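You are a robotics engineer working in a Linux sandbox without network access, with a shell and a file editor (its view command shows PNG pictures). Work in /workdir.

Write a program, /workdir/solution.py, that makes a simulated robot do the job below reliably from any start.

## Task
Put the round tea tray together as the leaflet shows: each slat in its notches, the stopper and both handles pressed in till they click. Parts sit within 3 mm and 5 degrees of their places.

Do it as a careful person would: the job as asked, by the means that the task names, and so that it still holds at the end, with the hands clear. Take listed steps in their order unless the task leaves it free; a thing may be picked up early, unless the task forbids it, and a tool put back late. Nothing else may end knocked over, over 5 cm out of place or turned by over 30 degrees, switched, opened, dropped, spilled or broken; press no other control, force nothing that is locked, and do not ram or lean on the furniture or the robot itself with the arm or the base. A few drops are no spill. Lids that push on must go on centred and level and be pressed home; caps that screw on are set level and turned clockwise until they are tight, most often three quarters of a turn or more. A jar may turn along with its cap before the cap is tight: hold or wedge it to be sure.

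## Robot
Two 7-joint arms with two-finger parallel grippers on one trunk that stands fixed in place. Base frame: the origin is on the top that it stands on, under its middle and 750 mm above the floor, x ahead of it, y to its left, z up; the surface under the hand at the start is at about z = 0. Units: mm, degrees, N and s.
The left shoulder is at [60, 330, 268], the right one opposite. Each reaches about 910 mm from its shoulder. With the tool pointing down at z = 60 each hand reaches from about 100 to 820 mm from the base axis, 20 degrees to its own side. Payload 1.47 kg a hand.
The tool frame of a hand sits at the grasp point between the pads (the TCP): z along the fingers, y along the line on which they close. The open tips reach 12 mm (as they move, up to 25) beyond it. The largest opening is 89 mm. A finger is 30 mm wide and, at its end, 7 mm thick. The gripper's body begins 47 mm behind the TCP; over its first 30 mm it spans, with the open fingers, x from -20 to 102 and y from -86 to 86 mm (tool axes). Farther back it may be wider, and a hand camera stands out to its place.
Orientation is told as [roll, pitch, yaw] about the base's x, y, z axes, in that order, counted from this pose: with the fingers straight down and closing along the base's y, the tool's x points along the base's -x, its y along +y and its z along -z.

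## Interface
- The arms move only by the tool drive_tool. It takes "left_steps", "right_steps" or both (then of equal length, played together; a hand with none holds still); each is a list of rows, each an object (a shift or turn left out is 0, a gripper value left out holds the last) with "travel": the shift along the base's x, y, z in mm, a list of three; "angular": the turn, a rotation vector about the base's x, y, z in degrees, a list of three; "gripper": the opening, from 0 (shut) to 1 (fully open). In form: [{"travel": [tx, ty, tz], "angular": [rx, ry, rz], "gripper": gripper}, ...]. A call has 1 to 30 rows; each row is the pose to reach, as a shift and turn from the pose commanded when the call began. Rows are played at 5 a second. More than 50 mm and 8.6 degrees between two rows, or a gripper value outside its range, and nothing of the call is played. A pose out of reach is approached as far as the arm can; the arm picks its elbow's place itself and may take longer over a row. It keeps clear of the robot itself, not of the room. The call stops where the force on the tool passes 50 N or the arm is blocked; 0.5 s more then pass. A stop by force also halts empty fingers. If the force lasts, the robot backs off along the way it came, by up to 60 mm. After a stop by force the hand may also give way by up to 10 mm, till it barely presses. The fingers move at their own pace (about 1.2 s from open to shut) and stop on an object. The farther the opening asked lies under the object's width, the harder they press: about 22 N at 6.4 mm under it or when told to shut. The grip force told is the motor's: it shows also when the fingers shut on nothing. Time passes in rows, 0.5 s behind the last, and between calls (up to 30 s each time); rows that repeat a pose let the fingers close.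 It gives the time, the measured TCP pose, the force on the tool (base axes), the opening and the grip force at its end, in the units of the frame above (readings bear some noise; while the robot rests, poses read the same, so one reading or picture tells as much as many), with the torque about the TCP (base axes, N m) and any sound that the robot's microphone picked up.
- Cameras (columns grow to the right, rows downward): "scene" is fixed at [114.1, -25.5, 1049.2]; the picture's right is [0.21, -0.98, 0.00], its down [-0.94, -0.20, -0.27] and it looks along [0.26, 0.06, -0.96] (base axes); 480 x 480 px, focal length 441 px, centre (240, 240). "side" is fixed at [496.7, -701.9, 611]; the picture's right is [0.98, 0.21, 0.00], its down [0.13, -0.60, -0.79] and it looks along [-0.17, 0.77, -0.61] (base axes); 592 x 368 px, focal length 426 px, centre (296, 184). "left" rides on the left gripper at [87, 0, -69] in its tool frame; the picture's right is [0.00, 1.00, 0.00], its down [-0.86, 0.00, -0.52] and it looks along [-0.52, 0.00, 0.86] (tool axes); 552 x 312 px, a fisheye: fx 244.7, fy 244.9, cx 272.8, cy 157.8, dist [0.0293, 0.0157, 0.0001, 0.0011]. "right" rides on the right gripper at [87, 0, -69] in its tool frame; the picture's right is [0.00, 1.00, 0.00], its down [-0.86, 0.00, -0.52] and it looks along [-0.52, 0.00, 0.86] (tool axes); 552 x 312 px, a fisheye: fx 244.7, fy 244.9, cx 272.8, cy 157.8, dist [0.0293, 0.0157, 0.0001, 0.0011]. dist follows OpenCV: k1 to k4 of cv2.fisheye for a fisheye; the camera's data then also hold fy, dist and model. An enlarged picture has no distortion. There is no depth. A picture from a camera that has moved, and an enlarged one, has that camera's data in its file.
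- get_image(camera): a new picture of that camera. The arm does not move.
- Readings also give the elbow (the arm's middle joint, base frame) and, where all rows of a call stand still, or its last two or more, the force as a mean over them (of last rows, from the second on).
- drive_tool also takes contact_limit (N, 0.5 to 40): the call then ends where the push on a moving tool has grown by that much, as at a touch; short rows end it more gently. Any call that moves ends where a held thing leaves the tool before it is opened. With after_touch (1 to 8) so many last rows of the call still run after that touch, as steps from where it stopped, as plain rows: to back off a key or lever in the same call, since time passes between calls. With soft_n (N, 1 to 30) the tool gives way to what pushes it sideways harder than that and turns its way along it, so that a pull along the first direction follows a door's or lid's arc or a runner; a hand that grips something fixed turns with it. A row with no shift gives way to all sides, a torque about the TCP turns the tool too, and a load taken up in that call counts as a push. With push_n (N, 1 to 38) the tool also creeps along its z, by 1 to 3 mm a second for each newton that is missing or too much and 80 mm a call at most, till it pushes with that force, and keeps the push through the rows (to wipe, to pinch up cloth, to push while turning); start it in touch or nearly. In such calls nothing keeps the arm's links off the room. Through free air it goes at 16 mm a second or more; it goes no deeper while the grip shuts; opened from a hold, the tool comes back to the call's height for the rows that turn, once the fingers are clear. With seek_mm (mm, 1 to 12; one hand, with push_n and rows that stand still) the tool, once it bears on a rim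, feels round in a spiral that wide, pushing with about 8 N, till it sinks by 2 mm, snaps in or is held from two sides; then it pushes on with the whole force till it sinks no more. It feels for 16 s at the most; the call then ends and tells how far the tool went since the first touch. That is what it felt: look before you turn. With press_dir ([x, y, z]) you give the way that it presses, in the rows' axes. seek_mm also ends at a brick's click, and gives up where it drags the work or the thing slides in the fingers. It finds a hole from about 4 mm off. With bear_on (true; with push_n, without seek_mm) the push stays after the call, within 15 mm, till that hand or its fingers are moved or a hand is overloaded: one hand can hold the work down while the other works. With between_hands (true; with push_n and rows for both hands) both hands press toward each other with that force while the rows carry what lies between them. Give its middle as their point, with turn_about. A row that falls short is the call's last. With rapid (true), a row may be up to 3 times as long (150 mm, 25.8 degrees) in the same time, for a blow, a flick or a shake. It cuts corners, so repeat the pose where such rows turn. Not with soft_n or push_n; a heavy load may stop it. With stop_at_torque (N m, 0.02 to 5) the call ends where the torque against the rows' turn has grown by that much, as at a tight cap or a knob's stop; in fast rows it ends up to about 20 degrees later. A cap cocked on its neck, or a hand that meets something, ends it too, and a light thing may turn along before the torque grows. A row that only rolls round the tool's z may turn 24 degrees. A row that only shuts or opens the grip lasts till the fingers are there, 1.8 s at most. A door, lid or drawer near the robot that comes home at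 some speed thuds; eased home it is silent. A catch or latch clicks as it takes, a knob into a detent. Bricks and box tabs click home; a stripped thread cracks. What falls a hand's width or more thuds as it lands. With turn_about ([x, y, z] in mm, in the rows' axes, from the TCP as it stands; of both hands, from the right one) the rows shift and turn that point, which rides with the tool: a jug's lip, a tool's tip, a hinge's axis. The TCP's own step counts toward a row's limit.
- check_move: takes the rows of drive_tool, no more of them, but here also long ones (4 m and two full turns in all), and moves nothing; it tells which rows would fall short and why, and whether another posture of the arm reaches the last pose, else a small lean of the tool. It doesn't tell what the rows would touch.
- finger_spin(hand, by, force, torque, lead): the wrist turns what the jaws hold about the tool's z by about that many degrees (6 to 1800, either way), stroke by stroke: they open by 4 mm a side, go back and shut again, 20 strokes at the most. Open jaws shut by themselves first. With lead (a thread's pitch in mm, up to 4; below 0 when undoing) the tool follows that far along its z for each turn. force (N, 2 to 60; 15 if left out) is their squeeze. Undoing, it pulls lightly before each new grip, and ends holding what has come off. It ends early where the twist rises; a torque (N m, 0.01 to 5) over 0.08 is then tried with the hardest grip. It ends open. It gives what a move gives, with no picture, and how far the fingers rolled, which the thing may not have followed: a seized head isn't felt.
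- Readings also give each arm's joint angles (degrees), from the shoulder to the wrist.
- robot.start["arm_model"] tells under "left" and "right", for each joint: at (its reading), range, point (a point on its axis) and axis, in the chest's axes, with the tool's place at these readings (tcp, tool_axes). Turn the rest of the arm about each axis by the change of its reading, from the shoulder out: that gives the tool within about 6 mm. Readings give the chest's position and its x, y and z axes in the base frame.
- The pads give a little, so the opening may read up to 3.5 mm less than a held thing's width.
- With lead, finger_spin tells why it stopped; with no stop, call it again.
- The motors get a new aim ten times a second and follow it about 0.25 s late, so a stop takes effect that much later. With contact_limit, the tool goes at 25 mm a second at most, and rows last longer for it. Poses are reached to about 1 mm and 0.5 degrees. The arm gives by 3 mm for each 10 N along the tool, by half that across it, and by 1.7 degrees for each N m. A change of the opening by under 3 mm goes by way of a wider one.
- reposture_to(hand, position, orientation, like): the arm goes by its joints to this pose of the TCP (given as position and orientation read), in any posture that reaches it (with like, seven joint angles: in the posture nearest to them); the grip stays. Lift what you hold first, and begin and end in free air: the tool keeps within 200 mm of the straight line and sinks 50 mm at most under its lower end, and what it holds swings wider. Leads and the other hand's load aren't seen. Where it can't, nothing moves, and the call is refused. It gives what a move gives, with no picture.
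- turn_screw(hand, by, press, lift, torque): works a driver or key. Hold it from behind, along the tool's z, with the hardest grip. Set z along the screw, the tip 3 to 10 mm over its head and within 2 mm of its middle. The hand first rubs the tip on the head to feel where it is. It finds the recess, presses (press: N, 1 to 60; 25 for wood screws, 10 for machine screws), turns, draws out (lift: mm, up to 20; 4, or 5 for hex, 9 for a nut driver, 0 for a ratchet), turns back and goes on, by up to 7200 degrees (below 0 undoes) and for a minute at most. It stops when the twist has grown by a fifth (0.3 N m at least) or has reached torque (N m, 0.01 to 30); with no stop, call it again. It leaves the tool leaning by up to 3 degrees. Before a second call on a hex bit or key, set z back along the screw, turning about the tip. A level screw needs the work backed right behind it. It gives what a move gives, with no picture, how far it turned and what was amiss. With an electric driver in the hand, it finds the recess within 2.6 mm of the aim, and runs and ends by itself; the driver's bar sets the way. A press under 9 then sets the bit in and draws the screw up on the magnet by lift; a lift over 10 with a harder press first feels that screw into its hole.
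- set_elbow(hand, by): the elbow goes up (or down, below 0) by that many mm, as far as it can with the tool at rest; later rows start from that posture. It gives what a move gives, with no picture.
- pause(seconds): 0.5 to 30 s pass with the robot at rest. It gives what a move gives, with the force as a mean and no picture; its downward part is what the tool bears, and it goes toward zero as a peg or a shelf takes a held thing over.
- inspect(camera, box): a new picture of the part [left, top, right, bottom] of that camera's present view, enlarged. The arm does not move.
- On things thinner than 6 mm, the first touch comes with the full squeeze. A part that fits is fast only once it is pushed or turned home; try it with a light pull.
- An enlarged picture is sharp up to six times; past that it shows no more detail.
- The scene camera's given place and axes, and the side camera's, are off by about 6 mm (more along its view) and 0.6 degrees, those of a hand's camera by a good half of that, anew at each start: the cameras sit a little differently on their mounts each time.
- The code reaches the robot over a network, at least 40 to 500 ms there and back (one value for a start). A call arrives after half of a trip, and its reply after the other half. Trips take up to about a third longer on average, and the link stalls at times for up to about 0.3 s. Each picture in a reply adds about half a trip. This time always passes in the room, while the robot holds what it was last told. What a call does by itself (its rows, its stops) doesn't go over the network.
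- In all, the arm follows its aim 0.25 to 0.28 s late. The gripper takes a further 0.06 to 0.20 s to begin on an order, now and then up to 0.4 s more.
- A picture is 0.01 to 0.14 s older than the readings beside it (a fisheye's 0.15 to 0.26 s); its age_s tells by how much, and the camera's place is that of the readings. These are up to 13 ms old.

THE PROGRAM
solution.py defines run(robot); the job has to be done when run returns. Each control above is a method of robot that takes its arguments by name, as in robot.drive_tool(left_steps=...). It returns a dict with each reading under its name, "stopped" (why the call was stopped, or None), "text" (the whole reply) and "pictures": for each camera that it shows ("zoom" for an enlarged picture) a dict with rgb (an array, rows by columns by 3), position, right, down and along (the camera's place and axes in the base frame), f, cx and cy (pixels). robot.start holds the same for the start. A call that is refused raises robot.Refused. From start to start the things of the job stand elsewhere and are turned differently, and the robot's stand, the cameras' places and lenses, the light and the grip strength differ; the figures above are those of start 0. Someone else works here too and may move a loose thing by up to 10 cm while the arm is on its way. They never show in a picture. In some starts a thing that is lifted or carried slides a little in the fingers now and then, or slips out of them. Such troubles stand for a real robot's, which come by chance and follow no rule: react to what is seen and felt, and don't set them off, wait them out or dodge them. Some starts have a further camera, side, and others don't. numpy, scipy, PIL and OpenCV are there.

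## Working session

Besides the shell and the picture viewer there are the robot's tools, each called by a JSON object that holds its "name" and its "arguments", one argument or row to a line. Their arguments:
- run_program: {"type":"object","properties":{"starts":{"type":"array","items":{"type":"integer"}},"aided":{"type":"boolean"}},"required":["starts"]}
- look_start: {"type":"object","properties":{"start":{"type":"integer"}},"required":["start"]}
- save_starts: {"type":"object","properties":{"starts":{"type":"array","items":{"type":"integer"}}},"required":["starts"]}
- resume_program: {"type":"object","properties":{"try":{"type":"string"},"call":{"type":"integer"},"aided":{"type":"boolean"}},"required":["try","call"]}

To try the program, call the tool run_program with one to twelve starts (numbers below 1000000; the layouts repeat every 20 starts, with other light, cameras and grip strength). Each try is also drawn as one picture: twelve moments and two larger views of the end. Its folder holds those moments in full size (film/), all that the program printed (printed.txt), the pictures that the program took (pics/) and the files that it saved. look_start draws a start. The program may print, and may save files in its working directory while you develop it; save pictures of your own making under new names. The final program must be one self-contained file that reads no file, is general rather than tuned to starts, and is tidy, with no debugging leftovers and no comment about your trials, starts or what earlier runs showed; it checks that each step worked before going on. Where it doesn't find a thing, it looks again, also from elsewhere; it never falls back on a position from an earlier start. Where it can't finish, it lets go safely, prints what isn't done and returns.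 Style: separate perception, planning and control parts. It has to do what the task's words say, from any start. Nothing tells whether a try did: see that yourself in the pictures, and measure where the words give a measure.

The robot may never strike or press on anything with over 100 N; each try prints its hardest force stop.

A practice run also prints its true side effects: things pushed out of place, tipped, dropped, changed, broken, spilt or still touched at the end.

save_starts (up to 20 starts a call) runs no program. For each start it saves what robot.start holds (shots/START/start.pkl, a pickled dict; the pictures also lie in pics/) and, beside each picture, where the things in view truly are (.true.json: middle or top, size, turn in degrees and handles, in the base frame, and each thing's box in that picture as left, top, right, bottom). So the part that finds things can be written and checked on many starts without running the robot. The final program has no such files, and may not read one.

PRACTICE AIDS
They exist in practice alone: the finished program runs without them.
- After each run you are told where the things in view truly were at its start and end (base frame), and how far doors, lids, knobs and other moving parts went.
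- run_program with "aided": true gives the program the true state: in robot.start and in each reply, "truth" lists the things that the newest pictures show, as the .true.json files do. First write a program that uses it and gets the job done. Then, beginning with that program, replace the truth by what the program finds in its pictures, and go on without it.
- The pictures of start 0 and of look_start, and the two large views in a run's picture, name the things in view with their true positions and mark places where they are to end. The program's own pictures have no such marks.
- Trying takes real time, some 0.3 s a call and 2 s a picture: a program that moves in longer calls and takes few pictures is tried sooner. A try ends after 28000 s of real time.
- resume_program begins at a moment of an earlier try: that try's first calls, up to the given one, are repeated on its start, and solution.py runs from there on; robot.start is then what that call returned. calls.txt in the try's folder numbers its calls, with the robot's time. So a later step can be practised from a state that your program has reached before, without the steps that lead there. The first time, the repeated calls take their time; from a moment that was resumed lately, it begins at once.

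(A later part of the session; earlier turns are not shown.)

```bash
cd /workdir && cat src/40_planning.py src/45_bench.py
```

```text
# ======================================================================
# Planning: kinematics, clearance, routes and the choice of grips
# ======================================================================

class Setback(Exception):
    """A step did not work out; the job looks again and tries anew."""


class Blocked(Setback):
    """No way was found to a posture, and the arm is still in free air."""


class Misheld(Setback):
    """A part cannot be used as it sits in the fingers."""


class Terrain:
    """Height map of what the arms keep off, within a fence on either side."""

    CORNER = np.array([-250, -800])

    def __init__(self, fence, heights=None):
        self.fence = fence
        self.heights = np.zeros((1150, 1600), np.float32) if heights is None else heights

    def _cells(self, points):
        cells = np.rint(points[..., :2] - self.CORNER).astype(int)
        return np.clip(cells, 0, np.array(self.heights.shape) - 1)

    def plus(self, clouds, margin):
        """This terrain with point clouds added, each grown sideways by margin."""
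        heights = self.heights.copy()
        disc = cv2.getStructuringElement(cv2.MORPH_ELLIPSE, (2 * margin + 1,) * 2)
        for points in filter(len, clouds):
            cells = self._cells(points)
            low, high = np.maximum(cells.min(0) - margin, 0), cells.max(0) + margin + 1
            window = heights[low[0]:high[0], low[1]:high[1]]
            patch = np.zeros_like(window)
            np.maximum.at(patch, tuple((cells - low).T), points[:, 2])
            np.maximum(window, cv2.dilate(patch, disc), out=window)
        return Terrain(self.fence, heights)

    def at_least(self, height, beyond=-250):
        """This terrain, raised to a height everywhere or from some x on."""
        heights = self.heights.copy()
        rows = heights[int(beyond - self.CORNER[0]):]
        np.maximum(rows, height, out=rows)
        return Terrain(self.fence, heights)

    def filled(self, width):
        """This terrain without its hollows that are narrower than width."""
        return Terrain(self.fence, cv2.morphologyEx(self.heights, cv2.MORPH_CLOSE, np.ones((width, width), np.uint8)))

    def clearance(self, points):
        cells = self._cells(points)
        above = points[..., 2] - self.heights[cells[..., 0], cells[..., 1]]
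        return np.minimum(above, np.minimum(points[..., 1] - self.fence[0], self.fence[1] - points[..., 1]))


def column(centre, radius, height):
    """Points over the top of an upright cylinder."""
    return np.vstack([ring(r, height, int(3 * r) + 1, centre) for r in np.arange(radius, 0, -2.0)])


class Arm:
    """Kinematics and outer form of one arm; q holds any number of postures."""

    LIMITS = np.array([(-158, 158), (-105, 105), (-158, 158), (15, 171), (-158, 158), (18, 160), (-156, 156)])
    HAND_BALLS = ((0, 0, -210, 45), (0, 0, -150, 55), (0, 0, -90, 58), (88, 0, -82, 28), (0, 0, -20, 35))

    def __init__(self, side, start):
        model = start["arm_model"][side]
        chest = pose(start["chest position"], np.array(start["chest axes"]).T)
        self.at = np.array(model["at"])
        self.points = apply(chest, model["point"])
        self.axes = unit(np.array(model["axis"]) @ chest[:3, :3].T)
        x, _, z = model["tool_axes"]
        self.tool_at = chest @ pose(model["tcp"], frame_from(x=x, z=z))
        self.shoulder = self.points[0]
        self.twists = np.zeros((7, 4, 4))
        for twist, axis, point in zip(self.twists, self.axes, self.points):
            twist[:3, :3] = np.cross(np.eye(3), axis)
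            twist[:3, 3] = -np.cross(axis, point)
        self._shape_links()

    def _shape_links(self):
        shoulder, _, upper, elbow, wrist, _, flange = self.points
        forearm = wrist - 250 * self.axes[4] * np.sign((wrist - elbow) @ self.axes[4])
        tubes = ((1, shoulder, upper, 62), (2, elbow - 30 * self.axes[3], elbow + 30 * self.axes[3], 58),
                 (3, elbow, forearm, 58), (4, forearm, wrist, 52), (5, wrist, flange, 52))
        balls = [(0, *(shoulder - z * Z), 66) for z in range(0, 260, 50)]
        for link, a, b, radius in tubes:
            balls += [(link, *p, radius) for p in np.linspace(a, b, int(np.linalg.norm(b - a) / 40) + 2)]
        balls += [(6, *apply(self.tool_at, ball[:3]), ball[3]) for ball in self.HAND_BALLS]
        balls = np.array(balls)
        self.ball_links, self.ball_centres, self.radii = balls[:, 0].astype(int), balls[:, 1:4], balls[:, 4]
        self.link_balls = (self.ball_links < 6) & (np.linalg.norm(self.ball_centres - shoulder, axis=1) > 100) \
            & (self.ball_links > 0)

    def _motions(self, q):
        turn = np.radians(np.atleast_2d(q) - self.at)[..., None, None]
        motions = np.eye(4) + np.sin(turn) * self.twists + (1 - np.cos(turn)) * (self.twists @ self.twists)
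        for joint in range(1, 7):
            motions[:, joint] = motions[:, joint - 1] @ motions[:, joint]
        return motions

    def tool(self, q):
        return self._motions(q)[:, 6] @ self.tool_at

    def balls(self, q):
        motions = self._motions(q)[:, self.ball_links]
        return np.einsum("nbij,bj->nbi", motions[..., :3, :3], self.ball_centres) + motions[..., :3, 3]

    def obstacle(self, q, load=None):
        """The arm in posture q as balls: their centres, their radii and which are on the hand or its load."""
        carried = np.empty((0, 3)) if load is None else apply(self.tool(q)[0], load[::len(load) // 12 + 1])
        return (np.vstack([self.balls(q)[0], carried]), np.r_[self.radii, np.full(len(carried), 20)],
                np.r_[self.ball_links == 6, np.ones(len(carried), bool)])

    def solve(self, T, q, rounds, hold_elbow=False):
        """Postures that reach T by the least joint motion from q, and which of them are usable."""
        q = np.array(q, float, ndmin=2)
        for _ in range(rounds):
            motions = self._motions(q)
            tool = motions[:, 6] @ self.tool_at
            turn = Rotation.from_matrix(T[:3, :3] @ tool[:, :3, :3].transpose(0, 2, 1)).as_rotvec()
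            miss = np.hstack([(T[:3, 3] - tool[:, :3, 3]) / 200, turn])
            if np.abs(miss).max() < 5e-4:
                break
            axes = np.einsum("njab,jb->nja", motions[..., :3, :3], self.axes)
            points = np.einsum("njab,jb->nja", motions[..., :3, :3], self.points) + motions[..., :3, 3]
            J = np.concatenate([np.cross(axes, tool[:, None, :3, 3] - points) / 200, axes], axis=2)
            J[:, 2] *= not hold_elbow
            step = (J @ np.linalg.solve(J.transpose(0, 2, 1) @ J + 1e-3 * np.eye(6), miss[..., None]))[..., 0]
            q += np.degrees(step / np.maximum(np.abs(step).max(1, keepdims=True) / 0.5, 1))
        q = (q + 180) % 360 - 180
        return q, (np.abs(miss).max(1) < 3e-3) & ((q > self.LIMITS[:, 0]) & (q < self.LIMITS[:, 1])).all(1)

    def follow(self, q, T):
        """The postures on the straight way from q to T, or None."""
        start, path = self.tool(q)[0], [q]
        distance, angle = gap(start, T)
        count = int(max(distance / 12, angle / 5)) + 1
        for share in np.arange(1, count + 1) / count:
            reached, usable = self.solve(blend(start, T, share), path[-1], 8)
            if not usable[0] or np.abs(reached[0] - path[-1]).max() > 20:
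                return None
            path.append(reached[0])

    def raised(self, q, height):
        """Posture q with the tool lifted straight to that height, or None if it is there already."""
        T = self.tool(q)[0]
        goal = shifted(T, (height - T[2, 3]) * Z)
        q = self.solve(goal, q, 15)[0][0]
        return q if T[2, 3] < height - 10 and gap(self.tool(q)[0], goal)[0] < 3 else None

    def postures(self, T):
        """Usable postures for a tool pose, the easiest first."""
        facing = heading(apply(T, (0, 0, -280)) - self.shoulder) * np.sign(self.axes[0, 2])
        seeds = np.array([(facing - 0.6 * swing, -10, swing, 115, twist, 75, 0)
                          for swing in (0, 25, -25, 50, -50) for twist in (0, 75, -75)])
        tools = self.tool(seeds)
        roll = np.degrees(np.arctan2(tools[:, :3, 1] @ T[:3, 0], tools[:, :3, 0] @ T[:3, 0]))
        seeds[:, 6] = roll * np.sign(self.axes[6] @ self.tool_at[:3, 2])
        q, usable = self.solve(T, seeds, 20, hold_elbow=True)
        q = q[usable]
        q = q[np.unique(np.rint(q / 10), axis=0, return_index=True)[1]]
        return q[np.argsort(self.strain(q))]

    def strain(self, q):
        middle, span = self.LIMITS.mean(1), np.ptp(self.LIMITS, axis=1) / 2
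        return (q[..., 2] / 50) ** 2 + (q[..., 4] / 120) ** 2 + 2 * (((q - middle) / span) ** 8).sum(-1)


class Space:
    """Where one arm may go: over the terrain, clear of itself and of the other arm, with what it holds."""

    AROUND = np.vstack([ring(1, 0, 10), ring(0.7, -0.7, 6), -Z])

    def __init__(self, arm, terrain, opening, load=None, other=None, hands_meet=False):
        self.arm, self.terrain, self.other, self.hands_meet = arm, terrain, other, hands_meet
        self.skin = gripper_skin(round(opening))
        if load is not None:
            self.skin = np.vstack([self.skin, load])

    def clearances(self, q):
        """For each posture, the room left at each of many places on the arm."""
        arm = self.arm
        tools, balls = arm.tool(q), arm.balls(q)
        links = balls[:, arm.link_balls, None] + arm.radii[arm.link_balls, None, None] * self.AROUND
        hand = self.skin @ tools[:, :3, :3].transpose(0, 2, 1) + tools[:, None, :3, 3]
        rooms = [self.terrain.clearance(hand), self.terrain.clearance(links.reshape(len(tools), -1, 3)) - 10]
        outer, inner = arm.ball_links >= 5, arm.ball_links <= 1
        rooms.append(self._between(balls[:, outer], arm.radii[outer], balls[:, inner], arm.radii[inner]).min(2))
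        if self.other is not None:
            centres, radii, on_hand = self.other
            room = self._between(balls, arm.radii, centres[None], radii) - 10
            if self.hands_meet:
                room[:, np.outer(arm.ball_links == 6, on_hand)] = np.inf
            else:
                rooms.append(self._between(hand[:, ::-1][:, :200:4], np.zeros(50), centres[None], radii).min(2))
            rooms.append(room.min(2))
        return np.hstack(rooms)

    @staticmethod
    def _between(a, a_radii, b, b_radii):
        return np.linalg.norm(a[:, :, None] - b[:, None], axis=3) - a_radii[:, None] - b_radii

    def hand_room(self, T):
        return self.terrain.clearance(apply(T, self.skin)).min()

    def posture(self, T, margin, near=None, then=()):
        """A clear posture at T from which the tool can go straight on through further poses, or None."""
        if self.hand_room(T) < margin:
            return None
        options = self.arm.postures(T)
        if near is not None and len(options):
            options = options[np.argsort(self.arm.strain(options) + np.abs(options - near).max(1) / 100)]
        for q in options:
            if self.clearances(q).min() >= margin and self.runs(q, then):
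                return q
        return None

    def runs(self, q, poses):
        """Whether the arm's links stay clear while the tool goes straight through the poses."""
        for T in poses:
            path = self.arm.follow(q, T)
            if path is None or self.clearances(path)[:, len(self.skin):].min() < 0:
                return False
            q = path[-1]
        return True

    def route(self, start, goal, margin=20.0):
        """Postures that lead from start to goal by straight joint moves, or None."""
        needed = np.minimum(self.clearances(np.array([start, goal])).min(0) - 3, margin)

        def clear(a, b):
            steps = np.linspace(a, b, int(np.abs(b - a).max() / 2.5) + 2)
            return all((self.clearances(steps[k::4]) >= needed).all() for k in range(min(4, len(steps))))

        for vias in self._detours(start, goal):
            stops = [start, *vias, goal]
            if all(clear(a, b) for a, b in zip(stops, stops[1:])):
                return [q for a, b in zip(stops, stops[1:]) for q in self._hops(a, b)]
        return None

    def _detours(self, start, goal):
        yield []
        for height in (110, 170, 240, 320):
            over = [self.arm.raised(q, height) for q in (start, (start + goal) / 2, goal)]
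            for vias in ([over[1]], [over[0]], [over[2]], [over[0], over[2]]):
                if all(q is not None for q in vias):
                    yield vias
        chance = np.random.default_rng(0)
        for spread in np.linspace(10, 50, 80):
            via = np.clip((start + goal) / 2 + spread * chance.normal(size=7), *self.arm.LIMITS.T)
            yield [via]
            yield [q for q in (self.arm.raised(start, 200), via, self.arm.raised(goal, 200)) if q is not None]

    def _hops(self, a, b):
        """A joint move, halved until the tool keeps near the straight line."""
        places = self.arm.tool(np.linspace(a, b, 9))[:, :3, 3]
        stray = np.linalg.norm(places - np.linspace(places[0], places[-1], 9), axis=1).max()
        if stray < 140 and places[:, 2].min() > places[[0, -1], 2].min() - 30:
            return [b]
        return self._hops(a, (a + b) / 2) + self._hops((a + b) / 2, b)
LOW_THINGS = 56.0       # the parts, the tub and their holders all stay under this height
SPARE_OPENING = 9.0


class Bench:
    """What is known of the table: the tub, the parts and what stands around them."""

    def __init__(self, arms, postures):
        self.arms = arms
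        spans = [np.abs(arm.balls(q)[0][:, 1]) + arm.radii for arm, q in zip(arms, postures)]
        self.side = max(np.max(spans), 470)
        self.stands = [column((30, 0), 60, 900)] + [column(arm.shoulder[:2], 82, 25) for arm in arms]
        self.fixed = Terrain((-700, self.side)).at_least(280, 200).at_least(400, 550)
        self.tall, self.margin = np.empty((0, 3)), 0
        self.tub, self.loose, self.fitted, self.mishaps = None, [], {}, []

    def take_in(self, tall, margin):
        """Replaces the cautious guess at the surroundings by the tall points that were seen."""
        known = [arm.shoulder for arm in self.arms] + [self.tub[:3, 3]]
        self.tall = solid_points(tall[cKDTree(np.array(known)[:, :2]).query(tall[:, :2])[0] > 122])
        self.margin = margin
        self.bound()

    def bound(self):
        """Fences the table in at a wall that was seen, or else not far beyond the parts."""
        spread = np.vstack([fit.cloud for fit in self.loose]).max(0) if self.loose else np.array([520, 560])
        tall = self.tall[self.tall[:, 2] > LOW_THINGS]
        wall = tall[(tall[:, 1] > 460) & (tall[:, 0] < 520), 1]
        side = max(np.median(wall) - 12 if len(wall) else spread[1] + 55, self.side)
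        spires = tall[(tall[:, 2] > 175) & (tall[:, 0] < 560) & (tall[:, 1] < 460)] + 15 * Z
        self.fixed = Terrain((-700, side)).plus([tall], self.margin).filled(71).plus([spires], 25).plus(self.stands, 2)
        self.fixed = self.fixed.at_least(400, max(spread[0] + 110, 660))

    def may_hold_parts(self, points):
        """Whether points lie on the open table, near enough to the tub and off the fitted parts."""
        taken = self.fixed.plus([fit.cloud + 99 * Z for fit in self.fitted_parts()], 3)
        near = np.linalg.norm(points[..., :2] - self.tub[:2, 3], axis=-1) < 560
        return near & (taken.clearance(points * (1, 1, 0) + (LOW_THINGS + 8) * Z) > 0)

    def fitted_parts(self):
        return [Fit(self.tub @ T, 1, 0, place.shape) for place, T in self.fitted.items()]

    def covers(self, without=None):
        """Boxes round the parts, for telling what they hide."""
        return [Boxes(np.column_stack([-fit.shape.size, fit.shape.size]) / 2, fit.T)
                for fit in self.fitted_parts() + self.loose if fit is not without and fit.shape.long]

    def terrain(self, without=None):
        """Everything on the table but one part."""
        if self.tub is None:
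            return self.fixed
        tray = [apply(self.tub, tub_skin())] + [fit.cloud for fit in self.fitted_parts()]
        return self.fixed.plus(tray, 0).plus([fit.cloud for fit in self.loose if fit is not without], 2)

    def airspace(self):
        return self.terrain().at_least(LOW_THINGS)

    def goal(self, place):
        """The pose for a part; the slats follow the notches of the bearers as they were fitted."""
        along = [T[0, 3] for other, T in self.fitted.items() if other.shape is BEARER]
        return self.tub @ shifted(place.T, np.mean(along) * X if place.shape.kind == "slat" and along else 0 * X)

    def wariness(self, T):
        """A cost for tool poses near which something went wrong."""
        return 3.0 * sum(distance < 12 and angle < 20 for distance, angle in (gap(T, other) for other in self.mishaps))


def viewpoint(target, distance, yaw, pitch):
    """The tool pose from which the hand camera looks at a target."""
    R = tool_rotation(yaw, pitch)
    return pose(target - R @ (distance * CAMERA_MOUNT[:3, :3] @ unit((0, -0.07, 1)) + CAMERA_MOUNT[:3, 3]), R)


CLOSE_VIEWS = sorted(itertools.product(range(-140, 141, 20), (0, 20, 40, 55, -15, -30), (1, 1.25, 1.5, 1.9)),
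                     key=lambda view: (view[0] / 70) ** 2 + ((view[1] - 10) / 35) ** 2 + 6 * view[2])
ROUND_VIEWS = [(-110, 5, 1), (-55, 50, 1), (0, 0, 1), (55, 50, 1), (110, 5, 1), (55, -10, 1), (-55, -10, 1), (0, 35, 1)]


def awkwardness(arm, T):
    """From 0 to 1, how far the wrist has to roll from the middle of its range."""
    return angle_between(T[:3, 0] * (1, 1, 0), (T[:3, 3] - arm.shoulder) * (1, 1, 0)) / 180


def backed(T, distance):
    """A tool pose drawn back along the fingers."""
    return T @ pose(-distance * Z)


def hands_clear(taker, held_width, taken_width, margin=2.4):
    """Whether a second tool, at pose taker in the first one's frame, can come and take over without touching."""
    moments = [(held_width, taken_width + SPARE_OPENING, backed(taker, d)) for d in (0, 15, 40)]
    moments += [(held_width + SPARE_OPENING, taken_width, shifted(taker, d * Z)) for d in (0, 15, 40)]
    return all(gripper_boxes(first).distance(apply(T, gripper_skin(round(second)))).min() > margin
               for first, second, T in moments)


@dataclass
class Reach:
    """A tool pose, the pose in free air from which the tool goes there straight, and the posture at that."""
    T: np.ndarray
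    hover: np.ndarray
    q: np.ndarray
    grip: Grip = None


class Planner:
    """Chooses grips, and the poses for picking, passing and fitting a part."""

    def __init__(self, bench):
        self.bench, self.ground, self.air = bench, bench.terrain(), bench.airspace()

    def aims(self, place, held, width):
        """The tool poses that put a part, held at pose held, in its place and leave room for the fingers."""
        close = Space(None, self.ground, width + 2)
        poses = (self.bench.goal(place) @ S @ inv(held) for S in place.shape.symmetries)
        return [T for T in poses if T[2, 2] < -0.68 and close.hand_room(T) > -1.5]

    def fitting(self, arm, place, held, width):
        """How an arm fits a part that it holds, or None."""
        space = Space(arm, self.air, width, apply(held, place.shape.outline))
        for T in sorted(self.aims(place, held, width), key=lambda T: awkwardness(arm, T) + self.bench.wariness(T)):
            hover = shifted(T, max(LOW_THINGS + 8 - apply(T, space.skin)[:, 2].min(), 20) * Z)
            q = space.posture(hover, 4, then=[T])
            if q is not None:
                return Reach(T, hover, q)
        return None

    def passings(self, giver, taker, place, held, width):
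        """Yields the reaches of two arms for passing a part into a grip in which it can be fitted."""
        load = apply(held, place.shape.outline)
        space = Space(giver, self.air, width, load)
        usable = (grip for grip in place.shape.grips if grip.fits and hands_clear(held @ grip.T, width, grip.width)
                  and self.fitting(taker, place, inv(grip.T), grip.width))
        for grip in itertools.islice(usable, 6):
            for T in self._meetings(giver, taker, held, held @ grip.T):
                q = space.posture(T, 15, then=[backed(T, 75)])
                if q is None:
                    continue
                theirs, other = T @ held @ grip.T, giver.obstacle(q, load)
                near = Space(taker, self.air, grip.width + SPARE_OPENING, other=other, hands_meet=True)
                far = Space(taker, self.air, grip.width + SPARE_OPENING, other=other)
                taken = near.posture(backed(theirs, 85), 10, then=[theirs])
                if taken is not None and near.hand_room(theirs) > 15 and far.clearances(taken).min() > 0:
                    yield Reach(T, T, q), Reach(theirs, backed(theirs, 85), taken, grip)
                    break

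    def _meetings(self, giver, taker, held, theirs):
        """Poses for the giving tool in which both tools come from their own sides, the lower ones first."""
        across = unit(Z - theirs[:3, 2])
        down = unit(Z + theirs[:3, 2] + 0.01 * X) if theirs[2, 2] > -0.95 else X
        own = frame_from(x=across, y=down)
        toward = unit(taker.shoulder - giver.shoulder)
        options = []
        for x, z, tip, swing in itertools.product((290, 240), (130, 170, 220), (0, 30, -30, 60, -60, 90, 180), (0, 20, -20)):
            R = rot(swing * Z) @ rot(-tip * Y) @ frame_from(x=toward, y=-Z) @ own.T
            T = pose(np.array([x, self.bench.tub[1, 3] / 2, z]) - R @ held[:3, 3], R)
            options.append((z / 60 + abs(tip) / 40 + abs(swing) / 25 - x / 100 + self.bench.wariness(T), T))
        return [T for _, T in sorted(options, key=lambda option: option[0])[:40]]

    def pickings(self, arm, partner, fit, place):
        """The reaches for picking up a part that can then be fitted, if need be by the partner."""
        low = fit.cloud[:, 2].min()
        ground = self.bench.terrain(fit).plus([column(fit.T[:2, 3], 60, max(low - 1.5, 0))], 2)
        options = []
        for grip, roll in itertools.product(fit.shape.grips, (0, 10, -10, 18, -18) if fit.shape is not STOPPER else (0,)):
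            pads = pose((tip_reach(grip.width) - 2) * Z)
            T = fit.T @ grip.T @ pads @ spin(roll * X) @ inv(pads)
            if T[2, 2] < -0.72:
                slant = (angle_between(T[:3, 2], -Z) / 25) ** 2 + abs(roll) / 2.5
                options.append((grip.cost + slant + awkwardness(arm, T) + self.bench.wariness(T), T, grip))

        def reaches(direct):
            for _, T, grip in sorted(options, key=lambda option: option[0]):
                opening, held = grip.width + SPARE_OPENING, inv(grip.T)
                space, close = Space(arm, self.air, opening), Space(arm, ground, opening)
                hover = backed(T, max((LOW_THINGS + 8 - apply(T, space.skin)[:, 2].min()) / -T[2, 2], 45))
                if direct and not grip.fits or min(close.hand_room(blend(T, hover, k)) for k in (0, 0.2, 0.5)) < -1:
                    continue
                q = space.posture(hover, 4, then=[T, *self.lifting(T, fit)])
                if q is not None and (self.fitting(arm, place, held, grip.width) if direct
                                      else any(self.passings(arm, partner, place, held, grip.width))):
                    yield Reach(T, hover, q, grip)

        return itertools.chain(reaches(True), reaches(False))

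    def lifting(self, T, fit):
        """The tool poses that lift a part, first drawing it out from under the tub's ear if it lies there."""
        cloud, poses = apply(inv(self.bench.tub), fit.cloud), []
        under = cloud[(np.abs(cloud[:, 0]) < 35) & (np.abs(cloud[:, 1]) > 93) & (np.abs(cloud[:, 1]) < 118)]
        if len(under) and under[:, 2].max() < EAR_TOP - 8:
            outward = np.sign(under[0, 1]) * (119 - np.abs(under[:, 1]).min()) * self.bench.tub[:3, 1]
            poses = [shifted(T, 4 * Z), shifted(T, 4 * Z + outward)]
        last = poses[-1] if poses else T
        return poses + [shifted(last, max(LOW_THINGS + 8 - fit.cloud[:, 2].min(), 25) * Z)]
```

```bash
cd /workdir && cat src/50_control.py src/60_job.py
```

```text
# ======================================================================
# Control: the two hands
# ======================================================================

class Link:
    """The robot, with its newest readings."""

    def __init__(self, robot):
        self.robot = robot
        self.readings = robot.start

    def call(self, name, **arguments):
        try:
            reply = getattr(self.robot, name)(**arguments)
        except self.robot.Refused as refusal:
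            raise Blocked(f"{name} was refused: {refusal}") from None
        if "left_position" in reply:
            self.readings = reply
        return reply


@dataclass
class Held:
    shape: Shape
    T: np.ndarray       # the part in the tool's frame
    width: float


class Hand:
    """One arm with its gripper and its camera."""

    def __init__(self, link, side):
        self.link, self.side = link, side
        self.arm = Arm(side, link.robot.start)
        self.camera_error, self.held = np.zeros(6), None
        self.lens = link.robot.start["pictures"][side]

    def _read(self, name):
        return np.array(self.link.readings[f"{self.side}_{name}"], float)

    @property
    def T(self):
        turn = Rotation.from_euler("xyz", self._read("orientation"), degrees=True)
        return pose(self._read("position"), turn.as_matrix() @ TOOL_DOWN)

    @property
    def q(self):
        return self._read("joint angles")

    @property
    def opening(self):
        return float(self._read("opening"))

    @property
    def load(self):
        return self.held and apply(self.held.T, self.held.shape.outline)

    @property
    def boxes(self):
        return gripper_boxes(self.opening).at(self.T)

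    def grips(self, width):
        """Whether the fingers stand as they do on a thing of that width."""
        return width - 4.5 < self.opening < width + 2.5

    def _drive(self, rows, **options):
        return self.link.call("drive_tool", **{f"{self.side}_steps": rows}, **options)

    def line(self, T, pace=30.0, opening=None, rest=1, **options):
        """Moves the tool straight to T, at most pace mm in a row; returns the reply."""
        shift, turn = T[:3, 3] - self.T[:3, 3], rotvec(T[:3, :3] @ self.T[:3, :3].T)
        count = min(int(max(np.linalg.norm(shift) / pace, np.linalg.norm(turn) / 7)) + 1, 30 - rest)
        shares = np.minimum(np.arange(1, count + rest + 1) / count, 1)
        rows = [{"travel": (s * shift).tolist(), "angular": (s * turn).tolist()} for s in shares]
        if opening is not None:
            rows[0]["gripper"] = float(np.clip(opening / FULL_OPENING, 0, 1))
        return self._drive(rows, **options)

    def feel(self, T, pace, limit):
        """Moves straight to T but stops at a touch; tells whether there was one."""
        return bool(self.line(T, pace, contact_limit=limit)["stopped"])

    def push(self, force, rows, **options):
        """Pushes straight down with a force, standing still otherwise."""
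        return self._drive([{}] * rows, push_n=force, press_dir=[0, 0, -1], **options)

    def open_to(self, opening):
        return self._drive([{"gripper": float(np.clip(opening / FULL_OPENING, 0, 1))}] * 2)

    def hop(self, q, T=None):
        """Goes by the joints to posture q, at the tool pose T if one is given."""
        T = self.arm.tool(q)[0] if T is None else T
        angles = Rotation.from_matrix(T[:3, :3] @ TOOL_DOWN).as_euler("xyz", degrees=True)
        return self.link.call("reposture_to", hand=self.side, position=T[:3, 3].tolist(),
                              orientation=angles.tolist(), like=q.tolist())

    def travel(self, space, q):
        """Goes to posture q along a clear route."""
        route = space.route(self.q, q)
        if route is None:
            raise Blocked(f"no clear way for the {self.side} hand")
        for stop in route:
            reply = self.hop(stop)
            if reply["stopped"] or np.abs(self.q - stop).max() > 25:
                raise Setback(f"the {self.side} hand was held up: {reply['stopped']}")

    def pixels(self, points):
        """Where points show in the hand camera's fisheye picture."""
        seen = apply(inv(nudged(self.T @ CAMERA_MOUNT, self.camera_error)), points)
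        off = np.maximum(np.hypot(seen[:, 0], seen[:, 1]), 1e-9)
        angle = np.arctan2(off, seen[:, 2])
        bent = angle * (1 + sum(k * angle ** (2 * n + 2) for n, k in enumerate(self.lens["dist"])))
        return (self.lens["cx"], self.lens["cy"]) + seen[:, :2] * (bent / off)[:, None] * self.lens["f"]

    def look(self, points=None, shields=()):
        """An enlarged picture that takes in the points, or else the middle of the view."""
        rows, columns = self.lens["rgb"].shape[:2]
        low, high = np.array([(columns - rows) / 2, 0]), np.array([(columns + rows) / 2, rows])
        if points is not None:
            pixels = self.pixels(points)
            low = np.clip(pixels.min(0), (low[0] - 50, 0), (high[0], rows - 50))
            high = np.clip(pixels.max(0), low + 50, (high[0] + 50, rows))
        picture = self.link.call("inspect", camera=self.side, box=[int(v) for v in (*low, *high)])["pictures"]["zoom"]
        told = pose(picture["position"], frame_from(x=picture["right"], z=picture["along"]))
        return View(picture, blend(told, self.T @ CAMERA_MOUNT, 0.5), self, [self.boxes, *shields])
# ======================================================================
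# The job
# ======================================================================

ATTEMPTS = 3
# Survey stations on one side: the camera's x and y, and the x on the table at which it looks.
STATIONS = ((430, 130, 400), (470, 330, 500), (400, 330, 290))
# Waiting places of a tool, from its shoulder: ahead, outward and up.
WAITING = ((250, 0, 70), (270, 90, 130), (150, 220, 90), (300, 30, 260), (60, 280, 120))


def surroundings(fit, margin=18):
    """Points round a part, for framing it in a picture."""
    size = fit.shape.size / 2 + margin
    return Boxes(np.column_stack([-size, size]), fit.T).corners()[0]


class Team:
    """Both hands at the bench: getting about, and looking."""

    def __init__(self, robot):
        link = Link(robot)
        self.hands = [Hand(link, "right"), Hand(link, "left")]
        self.bench = Bench([hand.arm for hand in self.hands], [hand.q for hand in self.hands])

    def partner(self, hand):
        return self.hands[hand is self.hands[0]]

    def nearest(self, point):
        """Both hands, the one whose shoulder is nearer first."""
        return sorted(self.hands, key=lambda hand: np.linalg.norm(hand.arm.shoulder - point))

    def space(self, hand, air=None):
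        other = self.partner(hand)
        return Space(hand.arm, air or self.bench.airspace(), hand.opening, hand.load, other.arm.obstacle(other.q, other.load))

    def step_aside(self, hand, coming=None):
        """Sends a hand to a waiting place that is clear of the other arm, also in a posture that this is to take."""
        space, other = self.space(hand), self.partner(hand)
        future = Space(hand.arm, space.terrain, hand.opening, hand.load,
                       other.arm.obstacle(other.q if coming is None else coming, other.load))
        for ahead, outward, up in WAITING:
            T = pose(hand.arm.shoulder + (ahead, np.sign(hand.arm.shoulder[1]) * outward, up), tool_rotation(180))
            there = gap(T, hand.T)[0] < 10
            q = hand.q if there else space.posture(T, 5)
            if q is not None and future.clearances(q)[0, -len(hand.arm.radii):].min() > 30:
                return None if there else hand.travel(space, q)
        raise Setback(f"the {hand.side} hand finds no place to wait")

    def go(self, hand, q):
        """Takes a hand to a posture, once the other one is out of its way; tells whether it got there."""
        try:
            self.step_aside(self.partner(hand), q)
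            hand.travel(self.space(hand), q)
        except Blocked:
            return False
        return True

    def views(self, hand, target, points, distance, options, count, apart=25):
        """Pictures of a target from several directions."""
        space, views = Space(hand.arm, self.bench.airspace(), hand.opening, hand.load), []
        for yaw, pitch, farther in options:
            T = viewpoint(target, distance * farther, heading(target - hand.arm.shoulder) + 180 + yaw, pitch)
            eye = (T @ CAMERA_MOUNT)[:3, 3]
            if any(angle_between(eye - target, view.T[:3, 3] - target) < apart for view in views) \
                    or self.bench.fixed.clearance(np.linspace(target, eye, 20)[5:]).min() < 0:
                continue
            q = space.posture(T, 10, near=hand.q)
            if q is not None and self.go(hand, q):
                views.append(hand.look(points))
                if len(views) == count:
                    break
        return views

    def survey(self, stereo=False, shift=(0, 0)):
        """Pictures of the whole table; with stereo, three at each station from which heights can be told."""
        stations = []
        for hand, (x, y, ahead) in itertools.product(self.hands, STATIONS):
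            outward = np.sign(hand.arm.shoulder[1]) * Y
            R = tool_rotation(180, 31.2 + np.degrees(np.arctan2(ahead - x, 450)))
            T = pose(np.array([x + shift[0], 0, 450]) + (y + shift[1]) * outward - R @ CAMERA_MOUNT[:3, 3], R)
            steps = [shifted(T, -40 * X), shifted(T, 40 * outward)] if stereo else []
            q = Space(hand.arm, self.bench.airspace(), hand.opening, hand.load).posture(T, 5, then=steps)
            if q is not None and self.go(hand, q):
                stations.append([hand.look()])
                for step in steps:
                    hand.line(step, 45)
                    stations[-1].append(hand.look())
        return stations

    def prepare(self):
        """Finds the tub and what stands around it, and calibrates both cameras on the tub."""
        for hand in self.hands:
            q = hand.arm.raised(hand.q, 335)
            if q is not None:
                hand.hop(q)
        for shift in ((0, 0), (-50, -40), (30, 30)):
            stations = self.survey(stereo=True, shift=shift)
            self.bench.tub = spot_tub([views[0] for views in stations]) if len(stations) > 3 else None
            if self.bench.tub is not None:
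                break
        else:
            raise Setback("the tub was not found")
        self.bench.take_in(np.vstack([tall_points(views) for views in stations]), margin=14)
        for hand in self.hands:
            self.calibrate(hand)
        self.bench.take_in(np.vstack([tall_points(views) for views in stations]), margin=4)
        self.bench.loose = spot_parts([views[0] for views in stations], [place.shape for place in leaflet()],
                                      self.bench.may_hold_parts)
        self.bench.bound()

    def calibrate(self, hand):
        for distance in (270, 310, 250):
            centre = self.bench.tub[:3, 3] + 25 * Z
            views = self.views(hand, centre, ring(125, 25, 16, centre), distance, ROUND_VIEWS, 5, apart=15)
            fit = measure_tub(self.bench.tub, views, rough=True, calibrate=True)
            if len(views) >= 3 and fit.support > 0.55:
                hand.camera_error, self.bench.tub = fit.mount, fit.T
                return
            self.spot_tub_again()
        raise Setback(f"the {hand.side} camera could not be calibrated")

    def spot_tub_again(self):
        T = spot_tub([views[0] for views in self.survey()])
        if T is None:
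            raise Setback("the tub was not found")
        self.bench.tub = min((T @ S for S in HALF_TURN), key=lambda T: gap(T, self.bench.tub)[1])

    def find_tub(self, hand):
        """Measures the tub anew from some way off, and seeks it over the whole table if it has gone."""
        for _ in range(2):
            centre = self.bench.tub[:3, 3] + 25 * Z
            views = self.views(hand, centre, ring(130, 25, 16, centre), 270, CLOSE_VIEWS, 2)
            fit = measure_tub(self.bench.tub, views, self.bench.covers(), rough=True)
            if fit.support > 0.5:
                self.bench.tub = fit.T
                return views
            self.spot_tub_again()
        raise Setback("the tub could not be measured")

    def find_part(self, shape, missing):
        """A closely measured part of a shape, with its pictures; missing lists all shapes not yet fitted."""
        bench = self.bench
        for search in range(8):
            alike = [fit for fit in bench.loose if not fit.measured and {fit.shape, shape} == {BEARER, SLATS[1]}]
            known = [fit for fit in bench.loose if fit.shape is shape] or alike
            if not known:
                stations = self.survey(shift=((0, 0), (-50, -40), (30, 30))[search % 3])
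                bench.loose = spot_parts([views[0] for views in stations], missing, bench.may_hold_parts)
                continue
            rough = min(known, key=lambda fit: bench.wariness(fit.T) - fit.support)
            views = []
            for hand in self.nearest(rough.T[:3, 3]):
                if len(views) < 2:
                    views += self.views(hand, rough.T[:3, 3], surroundings(rough, 22), 166 + 0.4 * rough.shape.size[0],
                                        CLOSE_VIEWS, 2)
            fit = measure_part(rough, views, bench.covers(rough))
            bench.loose = [other for other in bench.loose if other is not rough] + [fit] * (fit is not None)
            if fit is None:
                bench.loose = [other for other in bench.loose if other.shape is not shape or other.measured]
            elif fit.shape is shape:
                return fit, views
        raise Setback("it was not found")


class Fitter(Team):
    """Picks up the parts, passes them between the hands, and fits them."""

    def holder(self):
        return next((hand for hand in self.hands if hand.held), None)

    def check_hold(self, hand):
        if not hand.grips(hand.held.width):
            hand.held = None
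            raise Setback("it slipped out of the fingers")

    def pick(self, fit, views, place):
        """Picks up a measured part, and returns the hand that holds it."""
        planner = Planner(self.bench)
        for hand in self.nearest(fit.T[:3, 3]):
            for reach in itertools.islice(planner.pickings(hand.arm, self.partner(hand).arm, fit, place), 4):
                hand.open_to(reach.grip.width + SPARE_OPENING)
                if self.go(hand, reach.q):
                    self.grasp(hand, reach, fit, views, planner)
                    return hand
        self.bench.mishaps.append(fit.T)
        raise Setback("no grip reaches it")

    def grasp(self, hand, reach, fit, views, planner):
        view, covers, width = hand.look(surroundings(fit)), self.bench.covers(fit), reach.grip.width
        check = fit_part(fit.shape, fit.T, [view], (7, 4, 2.5, 2, 2), rise=0.5, covers=covers)
        if check.support < 0.35 or np.linalg.norm(check.T[:2, 3] - fit.T[:2, 3]) > 3.5:
            raise Setback("it has moved")
        part = fit_part(fit.shape, fit.T, views + [view], (3, 2, 1.5, 1.5), rise=4, covers=covers).T
        T = shifted(reach.T, part[:3, 3] - fit.T[:3, 3])
        self.bench.mishaps.append(reach.T)
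        touched = hand.feel(backed(T, 14), 10, 5) or hand.feel(T, 1.5, 3)
        if touched and (T[:3, 3] - hand.T[:3, 3]) @ T[:3, 2] > min(3.5, fit.shape.size.min() / 3):
            raise Setback("the fingers met something on the way down")
        if touched:
            hand.line(backed(hand.T, 1 + tip_reach(width) - tip_reach(width + SPARE_OPENING)))
        hand.open_to(0)
        if not hand.grips(width):
            raise Setback("the fingers did not close on it as they should")
        held = inv(reach.grip.T) if width < 40 else inv(hand.T) @ part
        held[:3, 3] += (width < 40) * (T[:3, 3] - hand.T[:3, 3]) @ T[:3, :3] * (1, 0, 1)
        hand.held = Held(fit.shape, held, width)
        self.bench.loose.remove(fit)
        for lifted in planner.lifting(hand.T, fit):
            if hand.feel(lifted, 8, 8):
                self.check_hold(hand)
                raise Setback("it caught on something")
        self.check_hold(hand)
        self.bench.mishaps.pop()

    def examine(self, hand, views):
        """Measures how a part sits in a hand."""
        self.check_hold(hand)
        held, T = hand.held, hand.T
        guesses = [(T @ held.T, held.width)]
        if held.shape.kind == "slat":
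            guesses.append((T @ held.T @ spin(90 * X), 27 - held.width))
        fits = [(measure_held(held.shape, guess, T, width, views), width) for guess, width in guesses]
        fit, width = fits[-1] if fits[-1][0].support > fits[0][0].support + 0.05 else fits[0]
        if fit.support < 0.4:
            raise Misheld("it was not made out in the fingers")
        hand.held = Held(held.shape, inv(T) @ fit.T, width)

    def pass_over(self, giver, place):
        """Passes a part to the other hand, and returns that."""
        taker, held = self.partner(giver), giver.held
        for giving, taking in itertools.islice(Planner(self.bench).passings(giver.arm, taker.arm, place, held.T, held.width), 4):
            taker.open_to(taking.grip.width + SPARE_OPENING)
            if self.go(giver, giving.q):
                try:
                    taker.travel(self.space(taker), taking.q)
                    break
                except Blocked:
                    continue
        else:
            raise Misheld("it cannot be fitted from this grip")
        around = surroundings(Fit(giver.T @ held.T, 0, 0, held.shape))
        self.examine(giver, [giver.look(around, [taker.boxes]), taker.look(around, [giver.boxes])])
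        part, grip = giver.T @ giver.held.T, taking.grip
        T = min((part @ S @ grip.T for S in held.shape.symmetries), key=lambda T: gap(T, taking.T)[1])
        if held.shape is STOPPER:
            T = part @ spin(rotvec(inv(part)[:3, :3] @ T[:3, :3] @ taking.T[:3, :3].T @ part[:3, :3]) * -Z) @ inv(part) @ T
        if gap(T, taking.T)[1] > 20 or not hands_clear(inv(giver.T) @ T, giver.held.width, grip.width, 1.0):
            raise Setback("it sits otherwise in the fingers than planned")
        self.bench.mishaps.append(giving.T)
        taker.line(backed(T, 50), 15)
        if taker.feel(backed(T, 14), 10, 4) or taker.feel(T, 2, 3):
            raise Setback("the taking hand met something")
        self.check_hold(giver)
        taker.open_to(0)
        if not taker.grips(grip.width):
            raise Setback("the taking hand did not close on it as it should")
        taker.held = Held(held.shape, inv(taker.T) @ part, grip.width)
        giver.open_to(giver.held.width + SPARE_OPENING)
        giver.held = None
        giver.feel(backed(giver.T, 20), 5, 4)
        giver.line(backed(giver.T, 55), 20)
        self.check_hold(taker)
        self.bench.mishaps.pop()
        return taker

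    def line_up(self, hand, place):
        """Brings a part over its place and measures both there; returns the hand and its tool pose for fitting."""
        for _ in range(4):
            reach = Planner(self.bench).fitting(hand.arm, place, hand.held.T, hand.held.width)
            if reach is None:
                hand = self.pass_over(hand, place)
                continue
            if not self.go(hand, reach.q):
                self.bench.mishaps.append(reach.T)
                continue
            view = hand.look()
            self.examine(hand, [view])
            size = hand.held.shape.size / 2
            covers = self.bench.covers() + [Boxes(np.column_stack([-size, size]), hand.T @ hand.held.T)]
            tub = measure_tub(self.bench.tub, [view], covers)
            if tub.support < 0.4 or gap(tub.T, self.bench.tub)[0] > 2.5:
                self.find_tub(hand)
                continue
            self.bench.tub = blend(self.bench.tub, tub.T, 0.5)
            aims = Planner(self.bench).aims(place, hand.held.T, hand.held.width)
            T = min(aims, key=lambda T: gap(T, reach.T)[1], default=None)
            if T is not None and gap(T, reach.T)[1] < 25:
                return hand, T
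        raise Misheld("it could not be lined up with its place")

    def insert(self, hand, place, T):
        """Lowers a part into its seat, presses it home if it clicks, and lets go."""
        def height():
            return hand.T[2, 3] - T[2, 3]

        hand.line(shifted(T, height() * Z), 15)
        if hand.feel(shifted(T, (place.depth + 5) * Z), 6, 4):
            raise Setback("it met something above its place")
        hand.feel(shifted(T, -1.5 * Z), 1.0, 5)
        if height() > 3.5:
            hand.push(10, 5, seek_mm=3)
            if height() > 3.5:
                raise Setback("it did not go in")
        if place.clicks:
            hand.push(25, 12)
        self.check_hold(hand)
        hand.line(shifted(hand.T, 0.5 * Z))
        hand.open_to(hand.held.width + (3.7 if place.shape.kind == "slat" else SPARE_OPENING))
        hand.held = None
        hand.feel(backed(hand.T, 25), 6, 5)
        hand.line(shifted(hand.T, 35 * Z), 20)

    def confirm(self, hand, place):
        goal = self.bench.goal(place)
        view = hand.look()
        fit = fit_part(place.shape, goal, [view], (5, 3, 2, 1.5, 1.5), rise=3, covers=self.bench.covers())
        self.bench.fitted[place] = inv(self.bench.tub) @ (fit.T if place.shape is BEARER else goal)
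        return fit

    def recover(self):
        """Draws both hands back into free air, with a part only if it is held properly."""
        for hand in sorted(self.hands, key=lambda hand: hand.held is not None):
            if hand.held and not hand.grips(hand.held.width):
                hand.held = None
            space = self.space(hand)
            if space.clearances(hand.q).min() < 0:
                if not hand.held:
                    hand.open_to(hand.opening + 4)
                    hand.feel(backed(hand.T, 60), 8, 8)
                hand.feel(shifted(hand.T, max(5 - space.hand_room(hand.T), 0) * Z), 8, 8)

    def fill(self, place, missing):
        """Fits one part; tells whether that worked."""
        for _ in range(ATTEMPTS):
            try:
                hand = self.holder() or self.pick(*self.find_part(place.shape, missing), place)
                hand, T = self.line_up(hand, place)
                self.insert(hand, place, T)
                self.confirm(hand, place)
                return True
            except Setback as setback:
                print(f"{place.shape.name}: {setback}")
                self.recover()
        return False


def run(robot):
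    fitter, places = Fitter(robot), leaflet()
    fitter.prepare()
    while places and fitter.fill(places[0], [place.shape for place in places]):
        places.pop(0)
    for hand in fitter.hands:
        fitter.step_aside(hand)
    if places:
        print("Not fitted:", ", ".join(place.shape.name for place in places))
```

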